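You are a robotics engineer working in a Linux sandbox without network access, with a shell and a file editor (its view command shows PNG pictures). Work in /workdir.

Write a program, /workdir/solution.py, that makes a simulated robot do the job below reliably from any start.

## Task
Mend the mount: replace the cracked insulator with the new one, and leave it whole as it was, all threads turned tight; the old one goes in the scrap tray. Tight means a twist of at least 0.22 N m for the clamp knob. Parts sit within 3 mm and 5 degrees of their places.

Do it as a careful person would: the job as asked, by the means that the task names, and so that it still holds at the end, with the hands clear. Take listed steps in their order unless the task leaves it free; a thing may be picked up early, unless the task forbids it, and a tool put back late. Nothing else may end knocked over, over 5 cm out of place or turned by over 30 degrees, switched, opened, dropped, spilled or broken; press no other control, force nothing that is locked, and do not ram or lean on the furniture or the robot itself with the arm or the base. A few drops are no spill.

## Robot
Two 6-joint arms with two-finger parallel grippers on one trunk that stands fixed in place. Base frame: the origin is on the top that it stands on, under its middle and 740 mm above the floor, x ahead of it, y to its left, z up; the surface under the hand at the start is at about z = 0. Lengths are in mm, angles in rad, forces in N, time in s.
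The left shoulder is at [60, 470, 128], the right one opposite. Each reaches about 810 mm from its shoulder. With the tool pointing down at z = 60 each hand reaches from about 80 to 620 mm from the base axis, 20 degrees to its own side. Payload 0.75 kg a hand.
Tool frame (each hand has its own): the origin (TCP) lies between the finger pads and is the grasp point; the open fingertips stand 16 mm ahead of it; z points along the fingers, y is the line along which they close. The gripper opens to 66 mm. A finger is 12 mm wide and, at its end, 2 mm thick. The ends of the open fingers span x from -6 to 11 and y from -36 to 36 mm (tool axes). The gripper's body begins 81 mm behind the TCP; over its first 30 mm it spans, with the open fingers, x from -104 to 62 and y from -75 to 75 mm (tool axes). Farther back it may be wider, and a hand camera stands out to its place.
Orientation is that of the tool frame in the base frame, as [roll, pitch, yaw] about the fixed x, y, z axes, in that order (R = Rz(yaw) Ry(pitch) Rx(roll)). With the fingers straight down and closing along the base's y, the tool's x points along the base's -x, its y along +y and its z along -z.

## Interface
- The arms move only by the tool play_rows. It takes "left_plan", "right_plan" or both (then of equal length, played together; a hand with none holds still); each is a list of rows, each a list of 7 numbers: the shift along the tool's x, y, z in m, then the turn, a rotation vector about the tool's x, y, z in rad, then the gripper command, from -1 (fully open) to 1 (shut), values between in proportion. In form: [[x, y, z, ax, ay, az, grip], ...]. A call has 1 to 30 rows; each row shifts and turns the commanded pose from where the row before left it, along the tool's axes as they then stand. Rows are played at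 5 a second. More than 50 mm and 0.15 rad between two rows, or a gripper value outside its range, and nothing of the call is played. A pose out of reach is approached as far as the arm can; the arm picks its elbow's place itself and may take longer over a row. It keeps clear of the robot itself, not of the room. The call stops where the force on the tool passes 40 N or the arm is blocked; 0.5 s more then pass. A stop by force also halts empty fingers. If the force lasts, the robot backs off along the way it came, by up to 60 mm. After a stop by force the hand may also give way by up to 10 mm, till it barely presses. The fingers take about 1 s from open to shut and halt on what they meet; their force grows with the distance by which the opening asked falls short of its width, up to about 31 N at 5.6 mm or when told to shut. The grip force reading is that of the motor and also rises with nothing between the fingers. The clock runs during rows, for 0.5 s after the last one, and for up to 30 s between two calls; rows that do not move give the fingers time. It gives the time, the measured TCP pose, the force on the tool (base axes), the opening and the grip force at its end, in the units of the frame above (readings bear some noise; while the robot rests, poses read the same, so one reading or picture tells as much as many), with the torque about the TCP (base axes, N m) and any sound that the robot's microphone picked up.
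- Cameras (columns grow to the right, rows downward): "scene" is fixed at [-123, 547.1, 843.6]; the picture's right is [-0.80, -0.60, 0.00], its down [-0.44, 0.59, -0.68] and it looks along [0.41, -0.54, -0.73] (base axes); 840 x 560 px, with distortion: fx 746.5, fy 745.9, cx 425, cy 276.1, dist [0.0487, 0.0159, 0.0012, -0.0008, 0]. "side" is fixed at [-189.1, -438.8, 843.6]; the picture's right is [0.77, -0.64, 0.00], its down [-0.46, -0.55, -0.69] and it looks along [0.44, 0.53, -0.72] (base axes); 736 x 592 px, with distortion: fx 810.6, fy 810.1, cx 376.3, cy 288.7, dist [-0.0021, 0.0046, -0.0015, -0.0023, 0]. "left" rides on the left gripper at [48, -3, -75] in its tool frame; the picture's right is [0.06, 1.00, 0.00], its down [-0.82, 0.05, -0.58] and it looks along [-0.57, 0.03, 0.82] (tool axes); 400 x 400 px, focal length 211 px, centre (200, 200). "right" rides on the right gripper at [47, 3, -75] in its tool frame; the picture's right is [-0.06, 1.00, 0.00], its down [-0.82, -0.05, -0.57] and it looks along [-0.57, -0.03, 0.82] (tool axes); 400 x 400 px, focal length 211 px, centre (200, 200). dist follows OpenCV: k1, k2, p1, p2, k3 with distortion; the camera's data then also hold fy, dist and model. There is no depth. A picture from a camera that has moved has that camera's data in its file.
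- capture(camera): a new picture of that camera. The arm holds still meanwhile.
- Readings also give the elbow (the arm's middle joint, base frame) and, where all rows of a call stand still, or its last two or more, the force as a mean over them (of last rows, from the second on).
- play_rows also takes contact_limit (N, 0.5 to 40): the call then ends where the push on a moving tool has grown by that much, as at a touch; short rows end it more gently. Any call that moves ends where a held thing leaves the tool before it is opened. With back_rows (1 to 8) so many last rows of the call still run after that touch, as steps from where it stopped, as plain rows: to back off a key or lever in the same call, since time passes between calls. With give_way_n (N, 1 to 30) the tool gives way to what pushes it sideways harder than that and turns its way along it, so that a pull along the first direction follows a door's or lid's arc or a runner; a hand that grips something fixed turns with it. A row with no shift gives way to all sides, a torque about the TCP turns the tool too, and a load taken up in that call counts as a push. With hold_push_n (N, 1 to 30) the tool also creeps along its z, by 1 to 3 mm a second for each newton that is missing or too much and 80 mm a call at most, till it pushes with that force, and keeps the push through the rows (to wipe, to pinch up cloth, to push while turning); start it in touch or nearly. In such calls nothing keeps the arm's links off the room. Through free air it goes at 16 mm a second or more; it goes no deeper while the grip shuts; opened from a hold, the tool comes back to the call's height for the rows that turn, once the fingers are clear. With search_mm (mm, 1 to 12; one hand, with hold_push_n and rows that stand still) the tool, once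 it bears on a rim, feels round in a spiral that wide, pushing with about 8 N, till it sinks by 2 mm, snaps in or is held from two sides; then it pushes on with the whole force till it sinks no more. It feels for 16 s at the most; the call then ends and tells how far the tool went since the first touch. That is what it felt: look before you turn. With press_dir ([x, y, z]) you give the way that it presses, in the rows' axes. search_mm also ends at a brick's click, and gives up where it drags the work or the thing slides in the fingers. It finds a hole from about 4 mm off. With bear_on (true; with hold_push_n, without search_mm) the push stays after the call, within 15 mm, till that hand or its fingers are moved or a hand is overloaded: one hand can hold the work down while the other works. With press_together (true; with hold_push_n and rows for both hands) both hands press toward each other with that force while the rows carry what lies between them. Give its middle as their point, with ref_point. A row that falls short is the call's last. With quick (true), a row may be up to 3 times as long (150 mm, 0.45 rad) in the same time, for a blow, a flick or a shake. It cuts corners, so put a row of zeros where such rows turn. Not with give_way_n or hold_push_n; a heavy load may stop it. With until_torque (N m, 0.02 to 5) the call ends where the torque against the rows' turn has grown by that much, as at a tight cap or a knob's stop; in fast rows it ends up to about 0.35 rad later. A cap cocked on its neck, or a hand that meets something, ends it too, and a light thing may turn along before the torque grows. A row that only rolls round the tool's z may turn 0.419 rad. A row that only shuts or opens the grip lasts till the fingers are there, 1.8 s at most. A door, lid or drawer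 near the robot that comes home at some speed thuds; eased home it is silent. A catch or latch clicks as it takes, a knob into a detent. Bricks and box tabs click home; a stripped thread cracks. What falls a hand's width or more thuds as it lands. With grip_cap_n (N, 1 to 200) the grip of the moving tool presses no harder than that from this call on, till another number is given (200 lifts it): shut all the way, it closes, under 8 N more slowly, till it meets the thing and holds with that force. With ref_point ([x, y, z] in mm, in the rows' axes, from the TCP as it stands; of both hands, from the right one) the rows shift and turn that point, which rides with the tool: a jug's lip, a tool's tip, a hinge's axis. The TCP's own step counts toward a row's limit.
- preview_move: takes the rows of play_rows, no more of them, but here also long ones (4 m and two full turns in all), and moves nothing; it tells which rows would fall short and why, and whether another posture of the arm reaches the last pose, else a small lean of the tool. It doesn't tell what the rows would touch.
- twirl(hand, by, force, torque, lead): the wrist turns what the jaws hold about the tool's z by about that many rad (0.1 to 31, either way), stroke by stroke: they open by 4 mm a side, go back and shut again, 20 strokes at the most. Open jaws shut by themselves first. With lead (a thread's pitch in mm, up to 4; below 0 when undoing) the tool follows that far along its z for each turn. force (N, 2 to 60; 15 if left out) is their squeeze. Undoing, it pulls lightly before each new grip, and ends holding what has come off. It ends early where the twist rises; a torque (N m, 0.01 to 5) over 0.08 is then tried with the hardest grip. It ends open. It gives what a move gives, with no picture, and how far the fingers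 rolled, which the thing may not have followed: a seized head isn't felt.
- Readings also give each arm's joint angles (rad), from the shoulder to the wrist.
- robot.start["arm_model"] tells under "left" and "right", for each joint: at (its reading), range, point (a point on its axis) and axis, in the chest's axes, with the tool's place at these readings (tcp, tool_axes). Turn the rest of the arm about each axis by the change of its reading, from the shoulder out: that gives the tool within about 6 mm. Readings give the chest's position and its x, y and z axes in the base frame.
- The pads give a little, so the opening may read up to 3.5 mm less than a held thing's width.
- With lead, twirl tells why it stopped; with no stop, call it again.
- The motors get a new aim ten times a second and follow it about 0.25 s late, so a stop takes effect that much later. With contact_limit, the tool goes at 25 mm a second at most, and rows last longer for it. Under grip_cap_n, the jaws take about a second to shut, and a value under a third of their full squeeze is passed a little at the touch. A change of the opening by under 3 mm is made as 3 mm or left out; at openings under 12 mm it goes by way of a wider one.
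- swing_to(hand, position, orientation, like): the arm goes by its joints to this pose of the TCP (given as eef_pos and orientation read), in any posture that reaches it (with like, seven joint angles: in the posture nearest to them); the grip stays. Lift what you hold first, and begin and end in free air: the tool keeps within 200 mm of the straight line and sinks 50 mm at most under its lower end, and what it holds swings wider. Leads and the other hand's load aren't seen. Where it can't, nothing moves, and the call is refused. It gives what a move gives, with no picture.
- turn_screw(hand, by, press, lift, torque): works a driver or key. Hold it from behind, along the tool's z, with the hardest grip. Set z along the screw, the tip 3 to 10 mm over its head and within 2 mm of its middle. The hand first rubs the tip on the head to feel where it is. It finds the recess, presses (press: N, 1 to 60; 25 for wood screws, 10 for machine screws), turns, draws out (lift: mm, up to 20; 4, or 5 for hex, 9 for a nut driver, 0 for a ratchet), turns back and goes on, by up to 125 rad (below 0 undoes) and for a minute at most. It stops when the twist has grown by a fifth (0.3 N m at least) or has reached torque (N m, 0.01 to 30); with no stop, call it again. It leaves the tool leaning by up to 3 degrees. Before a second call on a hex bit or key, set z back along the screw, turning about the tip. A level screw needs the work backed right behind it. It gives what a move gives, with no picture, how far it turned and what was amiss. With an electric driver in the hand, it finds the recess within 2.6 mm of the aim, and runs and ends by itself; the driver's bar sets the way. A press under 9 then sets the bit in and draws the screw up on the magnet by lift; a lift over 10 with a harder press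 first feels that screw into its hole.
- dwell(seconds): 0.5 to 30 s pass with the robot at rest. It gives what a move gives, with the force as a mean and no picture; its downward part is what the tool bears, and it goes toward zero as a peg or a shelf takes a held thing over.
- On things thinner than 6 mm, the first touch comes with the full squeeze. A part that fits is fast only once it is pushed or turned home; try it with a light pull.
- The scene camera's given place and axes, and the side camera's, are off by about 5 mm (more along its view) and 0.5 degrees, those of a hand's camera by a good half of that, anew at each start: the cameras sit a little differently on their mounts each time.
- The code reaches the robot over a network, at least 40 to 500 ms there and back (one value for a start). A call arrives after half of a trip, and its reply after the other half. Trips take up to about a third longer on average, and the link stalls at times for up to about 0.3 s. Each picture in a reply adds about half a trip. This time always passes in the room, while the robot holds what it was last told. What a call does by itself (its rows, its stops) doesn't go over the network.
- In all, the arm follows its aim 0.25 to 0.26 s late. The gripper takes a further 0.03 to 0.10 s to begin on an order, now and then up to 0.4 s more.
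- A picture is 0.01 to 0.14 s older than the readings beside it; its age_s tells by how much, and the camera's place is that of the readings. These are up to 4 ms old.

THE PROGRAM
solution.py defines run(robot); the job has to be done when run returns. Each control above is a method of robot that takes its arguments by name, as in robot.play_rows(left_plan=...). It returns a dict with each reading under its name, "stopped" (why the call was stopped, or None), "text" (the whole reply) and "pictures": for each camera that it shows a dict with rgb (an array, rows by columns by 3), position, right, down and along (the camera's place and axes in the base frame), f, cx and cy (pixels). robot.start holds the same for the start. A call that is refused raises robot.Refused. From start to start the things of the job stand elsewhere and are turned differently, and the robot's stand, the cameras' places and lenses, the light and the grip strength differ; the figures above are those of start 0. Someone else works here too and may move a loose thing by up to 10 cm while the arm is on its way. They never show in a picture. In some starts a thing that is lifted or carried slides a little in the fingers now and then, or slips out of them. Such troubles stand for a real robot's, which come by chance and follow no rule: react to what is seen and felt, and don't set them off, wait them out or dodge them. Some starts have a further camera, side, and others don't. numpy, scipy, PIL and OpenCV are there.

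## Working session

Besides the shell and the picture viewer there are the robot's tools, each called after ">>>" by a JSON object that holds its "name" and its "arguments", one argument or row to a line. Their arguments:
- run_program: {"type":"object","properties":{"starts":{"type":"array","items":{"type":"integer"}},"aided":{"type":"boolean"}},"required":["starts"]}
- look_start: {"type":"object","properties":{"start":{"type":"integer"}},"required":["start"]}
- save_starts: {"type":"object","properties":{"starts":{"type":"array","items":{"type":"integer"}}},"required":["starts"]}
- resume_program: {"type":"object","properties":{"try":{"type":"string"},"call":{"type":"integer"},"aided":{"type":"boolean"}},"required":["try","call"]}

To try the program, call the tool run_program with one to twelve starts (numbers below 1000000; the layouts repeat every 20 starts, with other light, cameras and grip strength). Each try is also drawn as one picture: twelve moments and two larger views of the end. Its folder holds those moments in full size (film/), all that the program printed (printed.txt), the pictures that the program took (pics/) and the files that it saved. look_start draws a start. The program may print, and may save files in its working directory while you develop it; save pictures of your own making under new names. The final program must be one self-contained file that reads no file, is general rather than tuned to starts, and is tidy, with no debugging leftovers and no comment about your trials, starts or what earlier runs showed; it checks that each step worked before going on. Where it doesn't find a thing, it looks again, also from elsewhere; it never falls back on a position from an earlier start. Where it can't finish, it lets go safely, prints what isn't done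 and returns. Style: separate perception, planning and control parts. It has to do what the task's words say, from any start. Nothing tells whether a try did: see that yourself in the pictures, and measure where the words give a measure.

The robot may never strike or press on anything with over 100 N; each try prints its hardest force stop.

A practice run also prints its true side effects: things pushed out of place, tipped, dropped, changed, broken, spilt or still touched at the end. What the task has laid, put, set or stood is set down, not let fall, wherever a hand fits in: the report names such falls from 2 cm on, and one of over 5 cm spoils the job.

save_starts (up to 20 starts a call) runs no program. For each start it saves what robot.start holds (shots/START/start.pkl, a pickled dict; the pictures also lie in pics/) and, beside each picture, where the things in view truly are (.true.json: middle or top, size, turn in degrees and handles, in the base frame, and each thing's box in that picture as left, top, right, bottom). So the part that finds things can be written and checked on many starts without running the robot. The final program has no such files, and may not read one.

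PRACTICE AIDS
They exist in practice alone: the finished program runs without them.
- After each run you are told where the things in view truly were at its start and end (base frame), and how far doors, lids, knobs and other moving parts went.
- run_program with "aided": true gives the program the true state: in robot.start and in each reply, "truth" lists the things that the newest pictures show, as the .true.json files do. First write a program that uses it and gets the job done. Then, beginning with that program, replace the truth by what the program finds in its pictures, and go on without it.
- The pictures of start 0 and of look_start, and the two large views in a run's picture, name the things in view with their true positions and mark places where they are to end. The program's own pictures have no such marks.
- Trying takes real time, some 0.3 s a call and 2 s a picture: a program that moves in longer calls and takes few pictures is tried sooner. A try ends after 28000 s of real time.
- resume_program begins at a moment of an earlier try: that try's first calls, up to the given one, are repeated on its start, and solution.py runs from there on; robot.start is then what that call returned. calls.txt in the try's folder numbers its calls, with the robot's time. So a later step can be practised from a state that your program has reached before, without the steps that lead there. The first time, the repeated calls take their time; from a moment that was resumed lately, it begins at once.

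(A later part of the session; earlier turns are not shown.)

```bash
cd /workdir && cat src/2_perception.py
```

```text
# =============================================================================
# Perception
# =============================================================================

EDGE_NOISE = 0.8      # px; allows for errors that the points of one edge have in common
EDGE_SPACING = 3.5    # px between the points that are measured
WIDE, NEAR, CLOSE = (12, 9, 6, 4, 2.5, 2), (7, 4.5, 3, 2), (4, 2.5, 2)   # px searched, pass by pass

Edges = namedtuple("Edges", "points pixels normals expected")
Fit = namedtuple("Fit", "pose twist information support count")
Sighting = namedtuple("Sighting", "pose score")


def nearest(image, pixels):
    column = np.clip(np.round(pixels[..., 0]), 0, image.shape[1] - 1).astype(int)
    row = np.clip(np.round(pixels[..., 1]), 0, image.shape[0] - 1).astype(int)
    return image[row, column]


def sample(image, pixels):
    pixels = pixels.astype(np.float32)
    return cv2.remap(image, pixels[..., 0], pixels[..., 1], cv2.INTER_LINEAR, borderMode=cv2.BORDER_REPLICATE)


class View:
    """A picture with its camera. Its pose starts as the one that was reported."""

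    def __init__(self, picture):
        self.colour = cv2.GaussianBlur(picture["rgb"].astype(np.float32), (0, 0), 0.6)
        self.focal = np.array([picture["f"], picture.get("fy", picture["f"])])
        self.centre = np.array([picture["cx"], picture["cy"]]) - 0.5
        self.distortion = picture.get("dist")
        self.pose = frame(squared_up([picture["right"], picture["down"], picture["along"]]), picture["position"])
        self.open = np.zeros(self.colour.shape[:2], np.uint8)
        self.open[3:-3, 3:-3] = 1
        self.tint = self._tints()
        self.shows_mount = self.shows_load = False

    def _tints(self):
        """The picture in the terms of TINTS, with the camera's colour cast taken out."""
        pixels = self.colour[::4, ::4].reshape(-1, 3)
        grey = pixels[(pixels.min(1) > 0.65 * pixels.max(1)) & (pixels.sum(1) > np.median(pixels.sum(1)))]
        white = np.median(grey, axis=0) if len(grey) > 50 else np.full(3, 150.0)
        red, green, blue = np.moveaxis(self.colour * (160 / white), -1, 0)
        total = red + green + blue + 30
        return np.dstack([(red - green) / total, (green - blue) / total, 0.2 * np.log(total / 510)]).astype(np.float32)

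    @property
    def eye(self):
        return self.pose[:3, 3]

    def project(self, points, pose=None):
        local = carry(inverse(self.pose if pose is None else pose), points)
        depth = np.maximum(local[..., 2], 1e-3)
        x, y = np.clip(local[..., 0] / depth, -4, 4), np.clip(local[..., 1] / depth, -4, 4)
        if self.distortion is not None:
            k1, k2, p1, p2, k3 = self.distortion
            r2 = np.minimum(x * x + y * y, 1.5)
            gain = 1 + k1 * r2 + k2 * r2 ** 2 + k3 * r2 ** 3
            x, y = (x * gain + 2 * p1 * x * y + p2 * (r2 + 2 * x * x),
                    y * gain + 2 * p2 * x * y + p1 * (r2 + 2 * y * y))
        return np.stack([x, y], -1) * self.focal + self.centre

    def shows(self, pixels):
        """Whether these pixels lie in the picture and clear of the fingers."""
        return nearest(self.open, pixels) > 0

    def hide_fingers(self, camera_on_hand, width):
        rows, columns = self.open.shape
        fingers = np.zeros_like(self.open)
        for side, border in ((-1, -50), (1, columns + 50)):
            back, *tip, root = self.project(finger_outline(side, width), camera_on_hand)
            bottom = tip[-1] + (root - tip[-1]) * (rows - tip[-1][1]) / (root[1] - tip[-1][1]) - (side * 25, 0)
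            corners = [(border, back[1] - 12), back, *tip, root, bottom, (border, rows)]
            cv2.fillPoly(fingers, [np.round(corners).astype(np.int32)], 1)
        self.open[cv2.dilate(fingers, np.ones((7, 7), np.uint8)) > 0] = 0

    def sharpen(self, pixels, normals):
        """Move edge points to where the colour is half way between its two sides."""
        steps = np.arange(-2.5, 2.51, 0.25)
        colours = sample(self.colour, pixels[:, None] + steps[:, None] * normals[:, None])
        after = colours[:, -2:].mean(1, keepdims=True)
        contrast = colours[:, :2].mean(1, keepdims=True) - after
        share = ((colours - after) * contrast).sum(-1) / ((contrast ** 2).sum(-1) + 1)
        share = np.clip(share, -0.1, 1.1)
        return pixels + ((share[:, 1:] + share[:, :-1]).sum(1) / 8 - 2.5)[:, None] * normals


def predict_edges(view, thing, others):
    """Points on the thing's edges that the view should show, with normals and the changes of tint across them."""
    local_eye = carry(inverse(thing.pose), view.eye)
    step = EDGE_SPACING * np.linalg.norm(thing.middle() - view.eye) / view.focal[0]
    lines = [edge for solid in thing.shape.solids if solid.crisp for edge in solid.edges(local_eye, step)]
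    points, tangents = (np.vstack(part) for part in zip(*lines))
    rays = carry(thing.pose, points) - view.eye
    distance = np.linalg.norm(rays, axis=1)
    across = unit(np.cross(rays, tangents @ thing.pose[:3, :3].T)) * (distance / view.focal[0])[:, None]
    probes = np.vstack([rays + offset * across for offset in (-2.5, -0.02, 0.02, 2.5)])
    depth, stuff, owner = (part.reshape(4, -1) for part in first_hit([thing, *others], view.eye, probes))
    in_front = (depth - 1) * distance
    pixels = view.project(view.eye + rays)
    normals = unit(view.project(view.eye + rays + across) - pixels)
    along = unit(view.project(view.eye + rays + 0.1 * tangents @ thing.pose[:3, :3].T) - pixels)
    normals = unit(normals - along * (normals * along).sum(1, keepdims=True))
    shown = ((stuff[1] != stuff[2]) & (stuff[0] == stuff[1]) & (stuff[2] == stuff[3])
             & (in_front[1:3] > -3).all(0) & ((owner == 0) | (in_front > -8)).all(0) & view.shows(pixels))
    changes = np.array([table[stuff[2]] - table[stuff[1]] for table in (TINT_TABLE, GLARE_TABLE)])
    changes *= (stuff[1:3] != GLAZE).all(0)[:, None]
    return points[shown], pixels[shown], normals[shown], changes[:, shown]


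def edge_strength(difference, changes):
    """How much a difference of tints looks like one of the expected changes. If none is expected, any will do."""
    plain, glaring = ((difference * unit(change)).sum(-1) for change in changes)
    faint = np.linalg.norm(changes[0], axis=-1) < 0.05
    return np.where(faint, np.linalg.norm(difference * (0.5, 0.5, 2), axis=-1), np.maximum(plain, glaring))


def measure_edges(view, thing, others, reach):
    """Look for each predicted edge point within reach pixels across its edge."""
    points, pixels, normals, changes = predict_edges(view, thing, others)
    if not len(points):
        return Edges(points, pixels, normals, 0)
    steps = np.arange(-reach - 1, reach + 1.01, 0.5)
    probes = pixels[:, None] + steps[:, None] * normals[:, None]
    tints = sample(view.tint, probes)
    strength = edge_strength(tints[:, 4:] - tints[:, :-4], changes[:, :, None]) * view.shows(probes[:, 2:-2])
    best = (strength * (1 - 0.4 * (steps[2:-2] / reach) ** 2)).argmax(1)
    every = np.arange(len(points))
    found = strength[every, best] > np.maximum(0.018, 0.12 * np.linalg.norm(changes, axis=2).min(0))
    pixels = view.sharpen(probes[every, best + 2], normals)
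    return Edges(points[found], pixels[found], normals[found], len(points))


def fit_pose(views, thing, covariance, others=(), riders=(), reaches=NEAR, start=None):
    """Lay a thing's edges onto the pictures.

    The covariance tells how far the thing may be from its believed pose, in its own axes.
    Others and riders only hide edges or lie behind them; riders move with the thing.
    """
    prior = np.linalg.inv(covariance)
    twist = np.zeros(6) if start is None else to_twist(inverse(thing.pose) @ start)
    nudges = np.diag([1e-2] * 3 + [1e-4] * 3)
    for reach in reaches:
        pose = thing.pose @ from_twist(twist)
        around = [*others, *(rider.at(pose @ inverse(thing.pose) @ rider.pose) for rider in riders)]
        found = [measure_edges(view, thing.at(pose), around, reach) for view in views]
        if sum(len(edges.points) for edges in found) < 6:
            return Fit(thing.pose, np.zeros(6), np.zeros((6, 6)), 0.0, 0)

        def misses(trial):
            moved = thing.pose @ from_twist(trial)
            return np.hstack([((view.project(carry(moved, edges.points)) - edges.pixels) * edges.normals).sum(1)
                              for view, edges in zip(views, found)])

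        for _ in range(4):
            miss = misses(twist)
            slopes = np.array([(misses(twist + nudge) - miss) / nudge.sum() for nudge in nudges]).T
            weights = 1 / (1 + (miss / (0.3 * reach)) ** 2) / max(EDGE_NOISE, 0.3 * reach) ** 2
            information = slopes.T @ (slopes * weights[:, None])
            twist = twist - np.linalg.solve(information + prior, slopes.T @ (weights * miss) + prior @ twist)
    count = int((abs(misses(twist)) < 1.5).sum())
    return Fit(thing.pose @ from_twist(twist), twist, information, count / sum(edges.expected for edges in found), count)


def find_camera_on_hand(view, reported, width):
    """Where the camera truly sits in the tool frame, from the outline of the open fingers.

    Gives the pose and its covariance, or None if the fingers do not stand out from what lies behind them.
    """
    points, tangents, insides = [], [], []
    for side in (-1, 1):
        back, outer, near, far, root = finger_outline(side, width)
        for start, end, first, last in ((outer, back, 0.1, 0.8), (near, far, 0.2, 0.8), (far, root, 0.08, 0.9)):
            points.append(start + np.linspace(first, last, 10)[:, None] * (end - start))
            tangents.append(np.tile(unit(end - start), (10, 1)))
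            insides.append(np.tile((3, side * (width / 2 + 2), 0), (10, 1)))
    points, tangents, insides = np.vstack(points), np.vstack(tangents), np.vstack(insides)
    pixels = view.project(points, reported)
    normals = unit(view.project(points + tangents, reported) - pixels)[:, ::-1] * (1, -1)
    normals *= np.sign(((pixels - view.project(insides, reported)) * normals).sum(1))[:, None]
    brightness = view.tint[..., 2].copy()
    shifts = np.mgrid[-22:23, -22:23].reshape(2, -1).T
    for finger in (slice(0, 30), slice(30, 60)):
        tried = pixels[finger] + shifts[:, None]
        rise = sample(brightness, tried + 2 * normals[finger]) - sample(brightness, tried - 2 * normals[finger])
        pixels[finger] += shifts[np.minimum(rise, 0.15).sum(1).argmax()]
    steps = np.arange(-6, 6.01, 0.5)
    profile = sample(brightness, pixels[:, None] + steps[:, None] * normals[:, None])
    pixels = view.sharpen(pixels + steps[2:-2][(profile[:, 4:] - profile[:, :-4]).argmax(1), None] * normals, normals)
    leeway = np.array([2.0, 2.0, 4.0, 0.005, 0.005, 0.005])

    def misses(scaled):
        found = view.project(points, reported @ from_twist(scaled * leeway))
        return np.r_[((found - pixels) * normals).sum(1) / EDGE_NOISE, scaled]

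    result = least_squares(misses, np.zeros(6), loss="soft_l1")
    if (abs(result.fun[:60]) < 1).reshape(6, 10).mean(1).min() < 0.6:
        return None
    covariance = np.linalg.inv(result.jac.T @ result.jac) * np.outer(leeway, leeway)
    return reported @ from_twist(result.x * leeway), covariance


def resembles(tints, stuff):
    """Whether each tint could be that of the stuff, in any light."""
    expected = TINT_TABLE[stuff]
    full, chroma = np.linalg.norm(expected[..., :2], axis=-1), np.linalg.norm(tints[..., :2], axis=-1)
    along = (tints[..., :2] * unit(expected[..., :2])).sum(-1)
    coloured = (along > 0.3 * full) & (along > 0.85 * chroma)
    dark = expected[..., 2] < -0.1
    grey = (chroma < np.where(dark, 0.15, 0.1)) & ((tints[..., 2] < -0.1) == dark)
    return np.where(full > 0.15, coloured, grey)


def count_colour(views, thing, others):
    """How many points of a thing have its colour, and how many are seen. A glare on its glaze is left out."""
    grid = np.mgrid[-0.4:0.41:0.1, -0.4:0.41:0.1, 0.2:0.81:0.3].reshape(3, -1).T
    points, counts = carry(thing.pose, grid * thing.shape.size), np.zeros(2)
    for view in views:
        _, stuff, owner = first_hit([thing, *others], view.eye, points - view.eye)
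        pixels = view.project(points)
        alike = resembles(nearest(view.tint, pixels), np.where(stuff == GLAZE, thing.shape.solids[0].stuff, stuff))
        seen = (owner == 0) & (alike | (stuff != GLAZE)) & view.shows(pixels)
        counts += (alike & seen).sum(), seen.sum()
    return counts


def search(view, thing, others, centre, radius, yaws, count=4):
    """The poses near a level place at which a thing's edges best match the picture, best first.

    The thing's pose tells how it rests and how high, with its middle over the origin.
    """
    spacing = max(2.0, 2.5 * np.linalg.norm(np.r_[centre, 0] - view.eye) / view.focal[0])
    offsets = sheet((-radius, radius), (-radius, radius), 0, spacing)
    places = np.r_[centre, 0] + offsets[np.linalg.norm(offsets, axis=1) <= radius]
    middles = places + thing.middle()
    pixels = view.project(middles)
    coloured = resembles(view.tint, thing.shape.solids[0].stuff) & (view.open > 0)
    gaps = nearest(cv2.distanceTransform((~coloured).astype(np.uint8), cv2.DIST_L2, 3), pixels)
    half_width = 0.5 * thing.shape.size[0] * view.focal[0] / np.linalg.norm(middles - view.eye, axis=1)
    taken = [np.linalg.norm(middles - other.middle(), axis=1) < 25 for other in others if other.shape.is_round]
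    places = places[view.shows(pixels) & (gaps < half_width) & ~np.any(taken, axis=0)]
    if not len(places):
        return []
    tint = cv2.GaussianBlur(view.tint, (0, 0), 1.0)
    patches = np.unique(np.round((places[:, :2] - centre) / 50), axis=0, return_inverse=True)[1].ravel()
    found = []
    for yaw in yaws:
        turned = turn(0, 0, yaw) @ thing.pose
        for patch in range(patches.max() + 1):
            here = places[patches == patch]
            trial = thing.at(shift(*here[np.linalg.norm(here - here.mean(0), axis=1).argmin()]) @ turned)
            points, _, normals, changes = predict_edges(view, trial, others)
            if len(points) < 12:
                continue
            some = np.linspace(0, len(points) - 1, min(len(points), 60)).astype(int)
            pixels = view.project(carry(turned, points[some]) + here[:, None])
            difference = sample(tint, pixels + 2 * normals[some]) - sample(tint, pixels - 2 * normals[some])
            full = np.maximum(0.04, 0.5 * np.linalg.norm(changes[0, some], axis=1))
            scores = (np.clip(edge_strength(difference, changes[:, some]) / full, -0.5, 1) * view.shows(pixels)).sum(1)
            found.append((scores.max() / (len(some) + 8), shift(*here[scores.argmax()]) @ turned))
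    poses = []
    for _, pose in sorted(found, key=lambda entry: -entry[0]):
        if len(poses) < count and all(apart(pose, other) > 15 for other in poses):
            poses.append(pose)
    return poses


def judge(views, thing, fit, others):
    """From 0 to 1, how surely the pictures show the thing at its fitted pose."""
    alike, seen = count_colour(views, thing.at(fit.pose), others)
    return fit.support * min(1, fit.count / 25) * min(1, 2 * (alike + 1) / (seen + 1))


def triangulate(first, second):
    """Points of the room that two pictures of a hand camera both show as corners."""
    greys = [view.colour.mean(2) for view in (first, second)]
    inner = cv2.erode(first.open, np.ones((11, 11), np.uint8))
    corners = cv2.goodFeaturesToTrack(greys[0], 500, 0.01, 6, mask=inner)
    if corners is None:
        return np.zeros((0, 3))
    patch = np.mgrid[-5:6, -5:6].reshape(2, -1).T
    depths = 1 / np.linspace(1 / 900, 1 / 120, 200)
    points = []
    for pixels in corners + patch:
        rays = np.c_[(pixels - first.centre) / first.focal, np.ones(len(patch))]
        tried = carry(first.pose, depths[:, None, None] * rays)
        seen = second.project(tried)
        own, other = sample(greys[0], pixels[None]), sample(greys[1], seen)
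        likeness = unit(other - other.mean(1, keepdims=True)) @ unit(own - own.mean())[0] * second.shows(seen).all(1)
        best = likeness.argmax()
        rivals = likeness[abs(np.arange(len(depths)) - best) > 8]
        if likeness[best] > max(0.85, rivals.max() + 0.1) and 0 < best < len(depths) - 1:
            points.append(tried[best].mean(0))
    points = np.reshape(points, (-1, 3))
    return points[(np.linalg.norm(points[:, None] - points, axis=-1) < 45).sum(1) >= 4]


def flattened(points):
    """The points, with those that lie about one upright or slanting sheet put right onto it."""
    terms, near = np.c_[points[:, 1:], np.ones(len(points))], np.ones(len(points), bool)
    for reach in (150, 60, 25, 12, 8):
        if near.sum() < 20:
            return points
        miss = points[:, 0] - terms @ np.linalg.lstsq(terms[near], points[near, 0], rcond=None)[0]
        near = abs(miss) < reach
    return points - np.outer(miss * (abs(miss) < 25), (1, 0, 0))


class HandEye:
    """Where a hand and its camera truly are for given joint readings.

    A Kalman filter learns the errors from pictures of the mount, which is fixed. They are: the arm's stand,
    the zeros of its joints, a sag that changes as it moves, and the camera's seat on the hand.
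    """

    STAND, ZEROS, SAG, CAMERA = (slice(start, start + 6) for start in (0, 6, 12, 18))
    SAG_SPREAD = spread([1.2] * 3, [0.005] * 3)
    PICTURE_SPREAD = spread([0.15] * 3, [0.0015] * 3)

    def __init__(self, chain, reported_camera):
        self.chain, self.reported_camera = chain, reported_camera
        self.errors = np.zeros(24)
        self.covariance = spread([8, 8, 1.5, 0.003, 0.003, 0.015], [0.012, 0.012, 0.017, 0.035, 0.035, 0.07],
                                 np.zeros(6), [2, 2, 4], [0.005] * 3)
        self.covariance[self.SAG, self.SAG] = self.SAG_SPREAD
        self.knows_fingers = self.knows_mount = False

    def _stand(self, errors):
        return shift(*self.chain.shoulder) @ from_twist(errors[self.STAND]) @ shift(*-self.chain.shoulder)

    def tool(self, joints, errors=None):
        errors = self.errors if errors is None else errors
        return nudged(self._stand(errors) @ self.chain.forward(joints + errors[self.ZEROS])[0], errors[self.SAG])

    def camera_on_hand(self, errors=None):
        return self.reported_camera @ from_twist((self.errors if errors is None else errors)[self.CAMERA])

    def camera(self, joints, errors=None):
        return self.tool(joints, errors) @ self.camera_on_hand(errors)

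    def joints_for(self, goal):
        unsagged = nudged(goal, -self.errors[self.SAG])
        return self.chain.solve(inverse(self._stand(self.errors)) @ unsagged) - self.errors[self.ZEROS]

    def moved(self, distance):
        kept = np.exp(-distance / 800)
        self.errors[self.SAG] *= kept
        self.covariance[self.SAG] *= kept
        self.covariance[:, self.SAG] *= kept
        self.covariance[self.SAG, self.SAG] += (1 - kept ** 2) * self.SAG_SPREAD

    def learn_fingers(self, view, width):
        found = find_camera_on_hand(view, self.reported_camera, width)
        if found:
            slopes = np.eye(24)[self.CAMERA]
            gain = self.covariance @ slopes.T @ np.linalg.inv(slopes @ self.covariance @ slopes.T + found[1])
            self.errors += gain @ (to_twist(inverse(self.reported_camera) @ found[0]) - slopes @ self.errors)
            self.covariance -= gain @ slopes @ self.covariance
            self.knows_fingers = True

    def _slopes(self, joints, pose):
        """How each error would seem to move a thing at this pose, in the thing's axes."""
        believed = inverse(pose) @ self.camera(joints)
        return np.array([to_twist(believed @ inverse(self.camera(joints, self.errors + nudge)) @ pose) / 1e-4
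                         for nudge in 1e-4 * np.eye(24)]).T

    def leeway(self, joints, pose):
        """The covariance of where a thing at this pose may seem to be."""
        slopes = self._slopes(joints, pose)
        return slopes @ self.covariance @ slopes.T + self.PICTURE_SPREAD

    def learn(self, joints, pose, fit):
        """Take in the fit of a fixed thing that was made with its leeway."""
        link, leeway = self.covariance @ self._slopes(joints, pose).T, self.leeway(joints, pose)
        self.errors += link @ np.linalg.solve(leeway, fit.twist)
        self.covariance -= link @ fit.information @ np.linalg.solve(np.eye(6) + leeway @ fit.information, link.T)
        self.covariance = (self.covariance + self.covariance.T) / 2
        self.knows_mount = True
```

```bash
cd /workdir && cat src/3_observer.py
```

```text
SURE, CERTAIN = 0.55, 0.85   # scores from which a thing counts as seen, and as seen beyond doubt
BENCH_MIDDLE, BENCH_RADIUS = np.array([180.0, 0.0]), 450.0
FLAT, PROPPED, ANYHOW = (0.7, 0.008), (2.0, 0.03), (12.0, 0.2)   # how unsure a thing's height and lean are


def spins_freely(thing):
    return thing.shape.is_round and abs(thing.pose[2, 2]) > 0.96


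def loose_spread(thing, level, height, lean):
    """How far a loose thing may be from its believed pose."""
    yaw = 0.001 if spins_freely(thing) else 2 * level / thing.shape.size[1]
    return in_own_axes(spread([level, level, height], [lean, lean, yaw]), thing.pose)


def all_yaws(thing):
    return [0.0] if spins_freely(thing) else np.arange(-12, 12) * np.pi / (12 if thing.shape.is_round else 24)


class Observer:
    """What is known of the bench, kept up to date from pictures. The mount's plate anchors all poses."""

    def __init__(self, robot):
        self.robot = robot
        self.plate = None
        self.things = []
        self.relief = np.zeros((0, 3))   # points on tall things of unknown shape

    def without(self, *things):
        return [thing for thing in self.things if thing not in things and not thing.lost]

    # ---- taking pictures

    def fixed_views(self):
        """New pictures of the fixed cameras, shifted to agree with the mount where they show it."""
        views = [View(self.robot.capture(camera=name)["pictures"][name])
                 for name in ("scene", "side") if name in self.robot.start["pictures"]]
        for view in views if self.plate else []:
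            fit = fit_pose([view], self.plate, spread([9, 9, 0.5], [0.002, 0.002, 0.01]),
                           riders=self.without(self.plate), reaches=WIDE)
            if fit.support > 0.4:
                view.pose = self.plate.pose @ inverse(fit.pose) @ view.pose
        return views

    def look(self, arm):
        """A picture of the hand's camera. It corrects where the hand is, and where its load is."""
        view = View(self.robot.capture(camera=arm.side)["pictures"][arm.side])
        eye = arm.hand_eye
        arm.joints = arm.chain.solve(view.pose @ inverse(eye.reported_camera))
        if not eye.knows_fingers and arm.load is None and arm.width > 60:
            eye.learn_fingers(view, arm.width)
        view.hide_fingers(eye.camera_on_hand(), arm.width)
        view.pose = eye.camera(arm.joints)
        view.shows_mount = self.plate is not None and self._take_bearings(arm, view)
        view.shows_load = arm.load is not None and self._measure_load(arm, view)
        return view

    def _take_bearings(self, arm, view):
        eye, plate = arm.hand_eye, self.plate
        held = [arm.load.at(arm.pose @ arm.grasp)] if arm.load else []
        riders = self.without(plate, arm.load)
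        leeway = eye.leeway(arm.joints, plate.pose)
        doubt = np.sqrt(np.trace(leeway[:3, :3])) * view.focal[0] / np.linalg.norm(plate.middle() - view.eye)
        starts = [None]
        if doubt > 6 and not eye.knows_mount:
            yaws = yaw_of(plate.pose) + np.radians(np.arange(-9, 10, 3))
            starts += search(view, plate.at(np.eye(4)), held, plate.pose[:2, 3], 60, yaws)
        fits = [fit_pose([view], plate, leeway, held, riders, WIDE if doubt > 2 else NEAR, start) for start in starts]
        fit = max(fits, key=lambda fit: fit.count * fit.support)
        if fit.support < 0.6 or fit.count < (25 if eye.knows_mount else 55):
            return False
        eye.learn(arm.joints, plate.pose, fit)
        view.pose = eye.camera(arm.joints)
        return True

    def _measure_load(self, arm, view):
        load, others = arm.load, self.without(arm.load)
        load.pose = arm.pose @ arm.grasp
        for slide, pitch, reaches, enough in ((1.0, 0.015, CLOSE, 0.8), (4.0, 0.06, WIDE, SURE), (8.0, 0.2, WIDE, 0.7)):
            leeway = in_own_axes(spread([slide, 0.7, slide], [0.012, pitch, 0.001 if load.shape.is_round else 0.02]),
                                 arm.grasp)
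            fit = fit_pose([view], load, leeway, others, reaches=reaches)
            if fit.support > enough:
                arm.grasp, load.pose = inverse(arm.pose) @ fit.pose, fit.pose
                return True
        return False

    # ---- what gravity tells

    def gap_under(self, thing, pose):
        """How far a thing at this pose would fall; below 0 if it would be sunk into something."""
        points = carry(pose, thing.shape.skin)
        gaps = np.sort(points[:, 2] - heights_at(self.without(thing), points))
        grazing = np.sum(gaps[:len(gaps) // 10] < -6)
        return gaps[grazing]

    def rested(self, thing, pose):
        """The pose made square if it nearly is, and lowered onto what is just under it."""
        shape, lean = thing.shape, lean_of(pose)
        rest = min(shape.rests, key=lambda rest: abs(rest - lean))
        square = abs(rest - lean) < (0.2 if shape.is_round else 0.045)
        if square or shape.is_round:
            yaw = yaw_of(pose) if square and rest != ON_SIDE else np.arctan2(pose[0, 2], -pose[1, 2])
            turned = upright(*carry(pose, shape.middle), yaw) @ turn(rest if square else lean, 0, 0)
            pose = turned @ shift(*-shape.middle)
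        gap = self.gap_under(thing, pose)
        return raised(pose, -gap) if abs(gap) < 5 else pose

    # ---- checking on things

    def confirm(self, view, thing, level=6.0):
        """Whether the picture shows a loose thing about where it is believed to be. If so, its pose is corrected."""
        others, resting = self.without(thing), thing.at(self.rested(thing, thing.pose))
        square = abs(resting.pose[2, :3]).max() > 0.9999
        leeway = loose_spread(resting, level, *(FLAT if square else PROPPED))
        fit = fit_pose([view], resting, leeway, others, reaches=WIDE if level > 3 else NEAR)
        if judge([view], thing, fit, others) < SURE:
            return False
        thing.pose = fit.pose
        return True

    def on_studs(self, view, part):
        """Whether the picture shows a part at its seat, and a knob at any height. If so, its pose is noted."""
        others = self.without(part)
        rise = (STUD_TOP - KNOB_SEAT) / 2 if part.shape is KNOB else 0.0
        leeway = spread([0.8, 0.8, 1 + rise], [0.008] * 3)
        fit = fit_pose([view], part.at(raised(part.seat, rise)), leeway, others)
        height = fit.pose[2, 3] - part.seat[2, 3]
        if judge([view], part, fit, others) < SURE or apart(fit.pose, part.seat) > 3 or abs(height - rise) > rise + 3:
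            return False
        part.pose = raised(part.seat, np.clip(height, 0, 2 * rise))
        part.mounted, part.lost = True, False
        return True

    def looks_bare(self, view, thing, pose):
        """Whether the bench is bare where the thing is to rest, as far as the picture shows it."""
        level = upright(*pose[:2, 3], 0, yaw_of(pose))
        extent = carry(inverse(level) @ pose, thing.shape.skin)[:, :2]
        points = carry(level, sheet(*np.c_[extent.min(0) - 8, extent.max(0) + 8], 0, 7))
        pixels = view.project(points)
        seen = view.shows(pixels) & (first_hit(self.without(), view.eye, points - view.eye)[2] < 0)
        tints = nearest(view.tint, pixels)
        strange = (np.linalg.norm(tints[:, :2], axis=1) > 0.12) | (tints[:, 2] < -0.17)
        return (strange & seen).sum() <= 3 + 0.1 * seen.sum()

    def tell_cracked(self, views, insulators):
        """The one of two insulators that is burnt black and not red, or None if the pictures leave a doubt."""
        red, seen = np.transpose([count_colour(views, old, self.without(old)) for old in insulators])
        shares = red / np.maximum(seen, 1)
        return insulators[shares.argmin()] if seen.min() >= 60 and np.ptp(shares) > 0.35 else None

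    # ---- searching

    def _recognise(self, views, thing, centre, radius, tumbled, shunned=()):
        """The likeliest pose of a loose thing near a level place. The first picture suggests poses, all judge them."""
        shape, others, best = thing.shape, self.without(thing), Sighting(None, 0.0)
        places = [(0, centre, radius)]
        if tumbled and np.linalg.norm(self.plate.middle()[:2] - centre) < radius + 120:
            near = (centre, radius) if radius < 120 else (self.plate.middle()[:2], 120)
            places += [(level, *near) for level in (PLATE_TOP, 40, HOLDER_SEAT, STUD_TOP)]
        for level, centre, radius in places:
            for rest in shape.rests if tumbled else [UPRIGHT]:
                resting = thing.at(raised(shape.grounded(turn(rest, 0, 0)), level))
                for pose in search(views[0], resting, others, centre, radius, all_yaws(resting)):
                    trial = thing.at(pose)
                    if any(np.linalg.norm(trial.middle()[:2] - place) < 30 for place in shunned):
                        continue
                    leeway = loose_spread(trial, 6.0, *(ANYHOW if tumbled else FLAT))
                    fit = fit_pose(views[:1], trial, leeway, others, reaches=WIDE if tumbled else NEAR)
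                    if len(views) > 1:
                        fit = fit_pose(views, trial, leeway, others, reaches=WIDE, start=fit.pose)
                    afloat = max(0.0, abs(self.gap_under(thing, fit.pose)) - 3)
                    score = judge(views, thing, fit, others) - min(0.3, 0.03 * afloat)
                    best = max(best, Sighting(fit.pose, score), key=lambda sighting: sighting.score)
            if best.score > CERTAIN:
                break
        return best

    def spot(self, views, thing, centre=BENCH_MIDDLE, radius=BENCH_RADIUS, tumbled=False, shunned=()):
        """Whether one of the pictures shows a thing within the radius. If so, its pose is noted."""
        sightings = [self._recognise([view], thing, centre, radius, tumbled, shunned) for view in views]
        return self._note(thing, max(sightings, key=lambda sighting: sighting.score))

    def examine(self, views, thing):
        """Whether pictures from several sides agree on how a thing lies near its pose. If so, that is noted."""
        sightings = [self._recognise(order, thing, thing.middle()[:2], 50, True) for order in (views, views[::-1])]
        return self._note(thing, max(sightings, key=lambda sighting: sighting.score))

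    def _note(self, thing, sighting):
        if sighting.score < SURE:
            return False
        pose = self.rested(thing, sighting.pose)
        if lean_of(pose) < 1 and pose[:3, 0] @ thing.pose[:3, 0] < 0:
            pose = pose @ turn(0, 0, np.pi)
        thing.pose, thing.lost, thing.mounted = pose, False, False
        if thing not in self.things:
            self.things.append(thing)
        return True

    def spot_mount(self, views, parts):
        """Look for the mount, which has these parts at these seats, and note it and them."""
        plate, best = Thing("mount", PLATE), Sighting(None, 0.0)
        leeway = spread([6, 6, 0.3], [0.001, 0.001, 0.08])
        for view in views:
            for pose in search(view, plate, [], BENCH_MIDDLE, 300, all_yaws(plate)):
                riders = [part.at(pose @ seat) for part, seat in parts.items()]
                fit = fit_pose([view], plate.at(pose), leeway, riders=riders)
                riders = [part.at(fit.pose @ seat) for part, seat in parts.items()]
                best = max(best, Sighting(fit.pose, judge([view], plate, fit, riders)), key=lambda s: s.score)
            if best.score > 0.7:
                break
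        if best.score < 0.45:
            return False
        plate.pose = upright(*best.pose[:2, 3], 0, yaw_of(best.pose))
        for part, seat in parts.items():
            part.pose = part.seat = plate.pose @ seat
            part.mounted = True
        self.plate, self.things = plate, [plate, *parts]
        return True

    def add_relief(self, first, second):
        points = triangulate(first, second)
        on_mount = (abs(carry(inverse(self.plate.pose), points)) < (65, 125, 135)).all(1)
        tall = points[(points[:, 2] > 65) & (points[:, 2] < 300) & ~on_mount]
        self.relief = flattened(np.vstack([self.relief, tall]))
```

```bash
cd /workdir && cat src/4_planning.py
```

```text
# =============================================================================
# Planning
# =============================================================================

OPEN = 66.0
LOOKOUT_HEIGHT = 250.0
MOST_TILT = np.radians(50)   # of the hand near the bench

Grip = namedtuple("Grip", "grasp opening")


def hand_points(width=OPEN):
    """Points of the hand's underside in the tool frame: fingers from the tips up, camera, rail and the box behind."""
    half = width / 2
    finger = np.vstack([sheet((-6, 11), (half, half + 3), 16), sheet((-8, 12), (half, half + 6), 8),
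                        sheet((-10, 13), (half, half + 10), 0), sheet((-14, 15), (half, half + 17), -16),
                        sheet((-24, 24), (half, half + 30), -44)])
    return np.vstack([finger, finger * (1, -1, 1), sheet((30, 66), (-15, 15), -62, 15),
                      sheet((-36, 36), (-75, 75), -68, 18), sheet((-106, -40), (-28, 28), -92, 18)])


def usual_grasp(shape):
    """The pose of a standing thing in the tool frame when it is held from above by its middle."""
    return inverse(hand_down(0, 0, shape.grip_z, np.pi / 2))


def width_held(shape, grasp):
    return shape.size[2 if abs(grasp[1, 2]) > 0.7 else 0]


def same_looking_turns(shape):
    return np.arange(0, 2 * np.pi, np.pi / 12 if shape.is_round else np.pi)


def stands(thing):
    return lean_of(thing.pose) < 0.6


class Terrain:
    """How high things stand on the bench, cell by cell, and the same widened by some margins."""

    CELL, CORNER, CELLS = 2.0, np.array([-200.0, -660.0]), (480, 660)
    PLACES = CORNER + CELL * np.moveaxis(np.indices(CELLS), 0, -1)
    MARGINS = (0, 2, 4, 8, 16, 28)
    STEEPEST = 1.8   # a tall thing of unknown shape is taken to spread at this slope below its points
    # The robot's foot and its mast, which leans back, as discs: centre, radius, top.
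    TRUNK = [((0, 0), 52, 60), ((0, 0), 42, 110)] + [((30 - 0.3 * z, 0), 24, z) for z in range(130, 520, 25)]

    def __init__(self, ground, things):
        height = ground.copy()
        for thing in things:
            near = (abs(self.PLACES - thing.middle()[:2]) < 0.7 * thing.shape.size.max() + 8).all(-1)
            height[near] = np.maximum(height[near], heights_at([thing], self.PLACES[near]))
        self.heights = {0: height}
        for last, margin in zip(self.MARGINS, self.MARGINS[1:]):
            disc = cv2.getStructuringElement(cv2.MORPH_ELLIPSE, (1 + 2 * int((margin - last) / self.CELL),) * 2)
            self.heights[margin] = cv2.dilate(self.heights[last], disc)

    @classmethod
    def ground(cls, relief, shoulders):
        """The heights of what never moves: the robot's own parts and the tall things."""
        height = np.zeros(cls.CELLS, np.float32)
        xs, ys = np.moveaxis(cls.PLACES, -1, 0)
        for x, y, z in relief:
            np.maximum(height, z - cls.STEEPEST * np.hypot(xs - x, ys - y), out=height)
        for (x, y), radius, top in cls.TRUNK + [(place[:2], 115, 130) for place in shoulders]:
            np.maximum(height, top * (np.hypot(xs - x, ys - y) < radius), out=height)
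        return height

    def overlap(self, points, margin):
        """How far a set of points (the last but one axis) would have to rise to be clear with this margin."""
        cells = np.clip(np.round((points[..., :2] - self.CORNER) / self.CELL).astype(int), 0, np.subtract(self.CELLS, 1))
        return (self.heights[margin][cells[..., 0], cells[..., 1]] - points[..., 2]).max(-1)

    def room(self, points):
        """The widest margin with which a set of points is clear; below 0 if it is not clear at all."""
        return np.max([np.where(self.overlap(points, margin) < 1, margin, -20) for margin in self.MARGINS], axis=0)


def can_work_at(chain, place):
    """Whether the arm can pick at this level place, and lift what it picked."""
    return min(chain.slack(np.r_[place[:2], z]) for z in (20, 140)) > 0


# ---- holding things

def grasps_for(thing):
    """The ways to hold a thing as it lies, each with its merit. The best let it be put down more upright."""
    shape = thing.shape
    spins = [turn(0, 0, angle) for angle in same_looking_turns(shape)]
    if stands(thing):
        return [(usual_grasp(shape) @ spin, 0) for spin in spins]
    back = max(4.0, (21 - shape.middle[2]) * np.sqrt(2))
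    approaches = [(slant, side) for slant in np.radians([45, 90, 135, 180]) for side in (np.pi / 2, -np.pi / 2)]
    approaches += [(ON_SIDE, 0), (ON_SIDE, np.pi)] * shape.is_round
    grasps = []
    for slant, side in approaches:
        for spin in spins:
            held = spin @ shift(*shape.middle) @ turn(slant, 0, 0) @ hand_down(0, 0, back, side)
            hand, righting = thing.pose @ held, slant < lean_of(thing.pose) - 0.1 and not np.isclose(slant % ON_SIDE, 0)
            camera_above = hand[2, 0] > -0.3
            if abs(hand[2, 1]) < 0.2 and camera_above and tilt_of(hand) < (MOST_TILT if righting else 0.75):
                grasps.append((inverse(held), 20 * righting))
    return grasps


def plan_grip(terrain, chain, thing, facing, righting_only=False):
    """How to take a thing so that the fingers have the most room, or None if they have none.

    Among equals, the hand keeps the side by which it held the thing before, and then has its yaw nearest to facing.
    """
    best = (-np.inf, None)
    for grasp, merit in grasps_for(thing):
        hand, width = thing.pose @ inverse(grasp), width_held(thing.shape, grasp)
        if (righting_only and not merit) or not all(chain.can_take(raised(hand, by)) for by in (0, 40)):
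            continue
        merit += 7 * (thing.last_grasp is not None and grasp[:3, 0] @ thing.last_grasp[:3, 0] > 0)
        for opening in (OPEN, width + 14, width + 6):
            room = min(terrain.room(carry(hand, hand_points(opening))), (opening - width) / 2 - 1)
            if room >= 0:
                score = min(room, 6) * 3 + room + merit - 2 * abs(wrapped(hand_yaw(hand) - facing))
                best = max(best, (score, Grip(grasp, opening)), key=lambda entry: entry[0])
    return best[1]


def plan_shove(terrain, chain, thing):
    """The poses between which the shut fingers push a wedged thing to where it can be taken, or None."""
    skin, middle = thing.skin(), thing.middle()
    for distance in range(30, 151, 15):
        for yaw in yaw_of(thing.pose) + same_looking_turns(thing.shape):
            way = heading(yaw + np.pi / 2)
            behind = skin[(skin - middle) @ way < ((skin - middle) @ way).min() + 8]
            place = middle + way * (((behind - middle) @ way).min() - 18)
            start = hand_down(*place[:2], max(0, behind[:, 2].min()) + 18, yaw)
            start = min(start, start @ turn(0, 0, np.pi), key=lambda hand: abs(chain.spin(place, hand_yaw(hand))))
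            end = shift(*way * (distance + 12)) @ start
            steps = np.linspace(0, distance, 12)[:, None, None] * way
            blocked = max(terrain.overlap(carry(start, hand_points(0)) + steps, 2).max(),
                          terrain.overlap(skin + steps, 0).max() - max(0, terrain.overlap(skin, 0)) - 3)
            freed = shift(*(middle + distance * way)[:2], 0) @ thing.shape.grounded(
                upright(0, 0, 0, yaw_of(thing.pose)) if stands(thing) else thing.pose)
            if (blocked < 1 and chain.can_take(start) and chain.can_take(end)
                    and terrain.room(carry(freed, thing.shape.skin)) >= 0
                    and plan_grip(terrain, chain, thing.at(freed), yaw)):
                return start, end
    return None


def plan_turn(terrain, chain, shape, pose, grasp, facing):
    """Of the poses at which a held thing looks the same, the one that leaves the hand the most room.

    Among equals, a long thing is not turned, and the hand's yaw is nearest to facing. Gives the hand's pose or None.
    """
    points, best = hand_points(), (-np.inf, None)
    for angle in same_looking_turns(shape):
        hand = pose @ turn(0, 0, angle) @ inverse(grasp)
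        if chain.can_take(hand):
            merit = 7 * (angle == 0 and not shape.is_round) - 2 * abs(wrapped(hand_yaw(hand) - facing))
            best = max(best, (min(terrain.room(carry(hand, points)), 16) + merit, hand), key=lambda entry: entry[0])
    return best[1]


def plan_rest(shape, grasp):
    """The most upright way in which a held thing can be put down, as its pose over the origin."""
    held = FINGERS_DOWN @ grasp
    rest = next((rest for rest in shape.rests if abs(lean_of(held) - rest) < MOST_TILT), UPRIGHT)
    return shape.grounded(turn(*unit(np.cross(held[:3, 2], (0, 0, 1))) * (lean_of(held) - rest)) @ held)


def plan_spot(terrain, chains, thing, grasp, shunned):
    """A free place for a held thing at which all these arms can take it, as its pose there, or None.

    Shunned tells for level places what it costs to take them.
    """
    rest = plan_rest(thing.shape, grasp)
    places = np.mgrid[50:430:12.0, -380:381:12.0, 0:1].reshape(3, -1).T
    for chain in chains:
        places = places[(chain.slack(places + (0, 0, 20)) > 0) & (chain.slack(places + (0, 0, 140)) > 0)]
    cost = np.linalg.norm(places[:, :2] - thing.middle()[:2], axis=1) + shunned(places)
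    points = np.vstack([carry(rest @ inverse(grasp), hand_points()), carry(rest, thing.shape.skin[::2])])
    points[:, 2] = np.maximum(points[:, 2], 0)
    yaws = np.arange(-np.pi, np.pi, np.pi / 6)
    totals = []
    for yaw in yaws:
        room = terrain.room(carry(turn(0, 0, yaw), points) + places[:, None])
        spin = np.max([abs(chain.spin(places, yaw + hand_yaw(rest @ inverse(grasp)))) for chain in chains], axis=0)
        totals.append(np.where((room >= 4) & (spin < Chain.MOST_SPIN - 0.2), cost + 12 * (28 - room) + 10 * spin, np.inf))
    for turned, at in zip(*np.unravel_index(np.argsort(totals, axis=None)[:1500], np.shape(totals))):
        put = thing.at(upright(*places[at], yaws[turned]) @ rest)
        if (totals[turned][at] < np.inf
                and all(chains[0].can_take(raised(put.pose, by) @ inverse(grasp)) for by in (0, 70))
                and (stands(put) or plan_grip(terrain, chains[0], put, 0, righting_only=True))):
            return put.pose
    return None


# ---- getting about

def lifted_clear(terrain, chain, stops, points, ceiling):
    """The poses, raised as far as it takes to swing these points through them clear of everything, or None."""
    lowest = height = min(stop[2, 3] for stop in stops)
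    while height <= ceiling:
        route = [at_height(stop, max(stop[2, 3], height)) for stop in stops]
        if height > lowest and min(chain.slack(stop[:3, 3], stop[:3, 2]) for stop in route) < -8:
            break
        joints = [chain.solve(stop) for stop in route]
        path = [chain.forward(angles)[0] for leg in zip(joints, joints[1:]) for angles in np.linspace(*leg, 30)]
        short = 14 + terrain.overlap(np.vstack([carry(pose, points) for pose in path]), 8)
        if short <= 0:
            return route
        height += np.clip(short, 6, 40)
    return None


def plan_route(terrain, chain, start, goal, points):
    """Poses that the hand swings through, from right above the start to right above the goal, or None.

    The way is direct if it can be low, else it goes round by one more pose.
    """
    ends = np.array([start[:3, 3], goal[:3, 3]])
    spins = chain.spin(ends, np.array([hand_yaw(start), hand_yaw(goal)]))
    places = np.vstack([ends, ends.mean(0) + sheet((-120, 120), (-120, 120), 0, 65)])
    places = places[chain.slack(places) > 0]
    places = places[np.linalg.norm(places[:, None] - ends, axis=-1).sum(1).argsort()]
    ways = [[start, goal]] + [[start, hand_down(*place, chain.bearing(place) + spin), goal]
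                              for place in places for spin in (*spins, spins.mean())]
    for ceiling in (max(190, *ends[:, 2]) + 20, 330):
        for stops in ways:
            route = lifted_clear(terrain, chain, stops, points, ceiling)
            if route:
                return route
    return None


def plan_stroke(terrain, chain, place):
    """The least and the greatest yaw between which the hand can roll freely at a knob, or None."""
    yaws = chain.bearing(place) + np.arange(-2.7, 2.71, 0.15)
    points = np.array([carry(hand_down(*place, yaw), hand_points(54)) for yaw in yaws])
    runs, count = ndimage.label(terrain.overlap(points, 16) <= 0)
    if not count:
        return None
    free = yaws[runs == 1 + np.bincount(runs)[1:].argmax()]
    return free[0], free[-1]


def plan_lookouts(terrain, chain, place, height=LOOKOUT_HEIGHT):
    """Poses from which the hand's camera sees a level place, each from another side."""
    points, poses = hand_points(), []
    for yaw in chain.bearing(place) + np.radians([0, 100, -100, 50, -50, 150, -150]):
        for distance in np.array([0.7, 0.45, 0.95, 0.2]) * height:
            pose = hand_down(*(place - distance * heading(yaw))[:2], height, yaw)
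            if chain.can_take(pose) and terrain.room(carry(raised(pose, -20), points)) >= 16:
                poses.append(pose)
                break
    return poses
```

```bash
cd /workdir && cat src/5_control.py
```

```text
# =============================================================================
# Control
# =============================================================================

class Setback(Exception):
    """A step went wrong and may be tried again."""


class Failure(Exception):
    """The job cannot go on."""


class Lag:
    """How far each soft joint rests from its command: a sag, and a friction against the way it last went.

    A small Kalman filter for each joint learns the sag, and by what factor the friction is off.
    """

    FRICTION = np.array([2.5, 4, 8, 2.5, 4, 3]) * 1e-3
    FRICTION_PER_MM = np.array([0, 3.4, 0, 0, 0, 0]) * 1e-5   # it grows as the arm reaches out
    NOISE = 0.0025

    def __init__(self, chain):
        self.chain = chain
        self.state = np.tile((0.0, 1.0), (6, 1))
        self.covariance = np.tile(spread(0.01, 0.3), (6, 1, 1))

    def _terms(self, joints, way):
        reach = np.linalg.norm(self.chain.forward(joints)[0][:2, 3] - self.chain.shoulder[:2])
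        return np.c_[np.ones(6), way * (self.FRICTION + reach * self.FRICTION_PER_MM)]

    def command_for(self, joints, way=0):
        """The commanded pose at which the joints stop at these angles, each coming the way of its sign."""
        return self.chain.forward(joints + (self._terms(joints, way) * self.state).sum(1))[0]

    def moved(self, distance):
        self.covariance += spread(min(0.015, 0.001 + 5e-5 * distance), 0.01)

    def learn(self, joints, lag, change):
        """Take in the lag after a move through free air that changed the joints by so much."""
        slid = abs(change) > 0.003
        beyond_sag = lag - self.state[:, 0]
        terms = self._terms(joints, np.sign(np.where(slid, change, beyond_sag)))
        telling = slid | (abs(beyond_sag) > abs(terms[:, 1] * self.state[:, 1]))
        link = np.einsum("jab,jb->ja", self.covariance, terms)
        gain = link * (telling / ((link * terms).sum(1) + self.NOISE ** 2))[:, None]
        self.state += gain * (lag - (terms * self.state).sum(1))[:, None]
        self.state[:, 1] = np.clip(self.state[:, 1], 0.3, 2.5)
        self.covariance -= gain[:, :, None] * link[:, None, :]


class Arm:
    """One arm. Its commands make up for the lag of its joints."""

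    RUN_UP = np.array([14, 48, 33, 18, 33, 20]) * 1e-3   # enough to get each joint sliding

    def __init__(self, robot, side):
        self.robot, self.side = robot, side
        start = robot.start
        self.chain = Chain(start["arm_model"][side], np.array(start["chest position"]))
        self.lag = Lag(self.chain)
        measured = self._read(start)
        self.hand_eye = HandEye(self.chain, inverse(measured) @ View(start["pictures"][side]).pose)
        # At rest, the shoulder hangs a little below a command that has the fingers straight down.
        droop = self.chain.forward(self.joints)[1][3:, 1] @ np.cross(measured[:3, 2], (0, 0, -1))
        self.command = self.chain.forward(self.joints + (0, droop, 0, 0, 0, 0))[0]
        self.home = hand_down(self.chain.shoulder[0] + 215, self.chain.shoulder[1], 305, 0)
        self.opening = OPEN
        self.load, self.grasp = None, None

    @property
    def pose(self):
        return self.hand_eye.tool(self.joints)

    def _read(self, reply):
        self.reply = reply
        self.width = reply[self.side + "_width"]
        self.force, self.torque = (np.array(reply[self.side + name]) for name in ("_wrist_force", "_torque"))
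        axes = Rotation.from_euler("xyz", reply[self.side + "_orientation"]).as_matrix()
        pose = frame(axes, reply[self.side + "_eef_pos"])
        self.joints = self.chain.solve(pose)
        return pose

    def _play(self, poses, **limits):
        """Send the command through these poses, a row each. Gives why it was stopped, if it was."""
        joints_before, stopped = self.joints, None
        for first in range(0, len(poses), 30):
            rows = []
            for pose in poses[first:first + 30]:
                step = to_twist(inverse(self.command) @ pose) / (1000, 1000, 1000, 1, 1, 1)
                rows.append([*step.tolist(), float(1 - 2 * self.opening / OPEN)])
                self.command = pose
            reply = self.robot.play_rows(**{self.side + "_plan": rows}, **limits)
            measured, stopped = self._read(reply), reply["stopped"]
            if "commanded pose is now the measured" in reply["text"]:
                self.command = measured
            elif "out of reach" in reply["text"]:
                self.command, stopped = self.lag.command_for(self.joints), stopped or "out of reach"
            if stopped:
                break
        if self.load and "left the tool" in (stopped or ""):
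            self.width = 0.0
        distance = abs(self.joints - joints_before) @ (400, 400, 300, 150, 150, 30)
        self.hand_eye.moved(distance)
        self.lag.moved(distance)
        if self.load:
            self.load.pose = self.pose @ self.grasp
        return stopped

    def _follow(self, path, free=True, way=None, **limits):
        """Take the joints through these angles. Free is false where the hand may meet something."""
        before = self.joints
        ways = np.clip(np.diff([before, *path], axis=0) * len(path) / 0.002, -1, 1)
        poses = [self.lag.command_for(joints, own if way is None else way) for joints, own in zip(path, ways)]
        stopped = self._play(self._bridged(poses) + poses[-1:] * (1 if free else 2), **limits)
        if free and not stopped:
            change = ways[-1] * abs(self.joints - before) if way is None else way
            self.lag.learn(self.joints, self.chain.solve(self.command) - self.joints, change)
        return stopped

    def _bridged(self, poses):
        """The poses, with more between any two that are too far apart for one row."""
        result = []
        for start, end in zip([self.command, *poses], poses):
            way = to_twist(inverse(start) @ end)
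            count = 1 + int(max(np.linalg.norm(way[:3]) / 45, np.linalg.norm(way[3:]) / 0.145))
            result += [between(start, end, (row + 1) / count) for row in range(count)]
        return result

    def aim(self, goal, step=20.0, free=True, **limits):
        """One straight move."""
        start = self.pose
        way = to_twist(inverse(start) @ goal)
        count = 1 + int(max(np.linalg.norm(way[:3]) / step, np.linalg.norm(way[3:]) / 0.12))
        path = [self.hand_eye.joints_for(between(start, goal, (row + 1) / count)) for row in range(count)]
        return self._follow(path, free, **limits)

    def swing(self, goal):
        """One move through free air, with all joints turning evenly."""
        end = self.hand_eye.joints_for(goal)
        coarse = [self.chain.forward(joints)[0] for joints in np.linspace(self.joints, end, 21)]
        steps = np.array([to_twist(inverse(a) @ b) for a, b in zip(coarse, coarse[1:])])
        count = 1 + int(20 * max(np.linalg.norm(steps[:, :3], axis=1).max() / 25,
                                 np.linalg.norm(steps[:, 3:], axis=1).max() / 0.13))
        self._expect_free(self._follow(np.linspace(self.joints, end, count + 1)[1:]))

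    def _expect_free(self, stopped):
        self.check_load()
        if stopped:
            raise Setback(f"the {self.side} hand was stopped ({stopped})")

    def _settle(self, goal):
        """Back off upward and come in again, for joints that stick make no small steps."""
        joints = self.hand_eye.joints_for(goal)
        way = np.sign(self.hand_eye.joints_for(raised(goal, -10)) - joints)
        sideways = self.chain.forward(joints)[1][:3]
        way[[0, 3, 5]] = 1, -np.sign(sideways[:, 0] @ sideways[:, 3]), 1
        shares = (0.6, 1, 1, 0.8, 0.6, 0.4, 0.2, 0)
        return self._follow([joints - share * way * self.RUN_UP for share in shares], way=way)

    def is_at(self, goal, level, height):
        pose = self.pose
        angle = np.linalg.norm(rotation_vector(goal[:3, :3] @ pose[:3, :3].T))
        return apart(pose, goal) < level and abs(pose[2, 3] - goal[2, 3]) < height and angle < 0.015 * level

    def reach(self, goal, level=0.6, height=1.5, step=20.0, **limits):
        """Go straight to a pose in free air, and correct till the hand is within these distances of it."""
        for attempt in range(6):
            if self.is_at(goal, level, height):
                break
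            finely = level < 2 and (attempt > 0 or self.is_at(goal, 4, 4))
            self._expect_free(self._settle(goal) if finely else self.aim(goal, step, **limits))

    def relax(self, rows=2):
        """Stop pushing or pulling."""
        self._play(self._bridged([self.lag.command_for(self.joints)] * rows))

    def set_opening(self, opening):
        self.opening = opening
        self.relax(4)

    def roll(self, angle, step=0.4, lead=0.0, rest=0, **limits):
        """Turn the hand about its fingers' line, anticlockwise as seen from above; it rises by lead a turn."""
        count = 1 + int(abs(angle) / step)
        angles = [*np.linspace(0, angle, count + 1)[1:], *[angle] * rest]
        return self._play([self.command @ shift(0, 0, -lead * a / (2 * np.pi)) @ turn(0, 0, -a) for a in angles],
                          **limits)

    def holds(self, width):
        return abs(self.width - width) < 4.5

    def check_load(self):
        if self.load and not self.holds(width_held(self.load.shape, self.grasp)):
            thing, self.load = self.load, None
            thing.lost = True
            raise Setback(f"the {thing.name} slipped out of the fingers")
```

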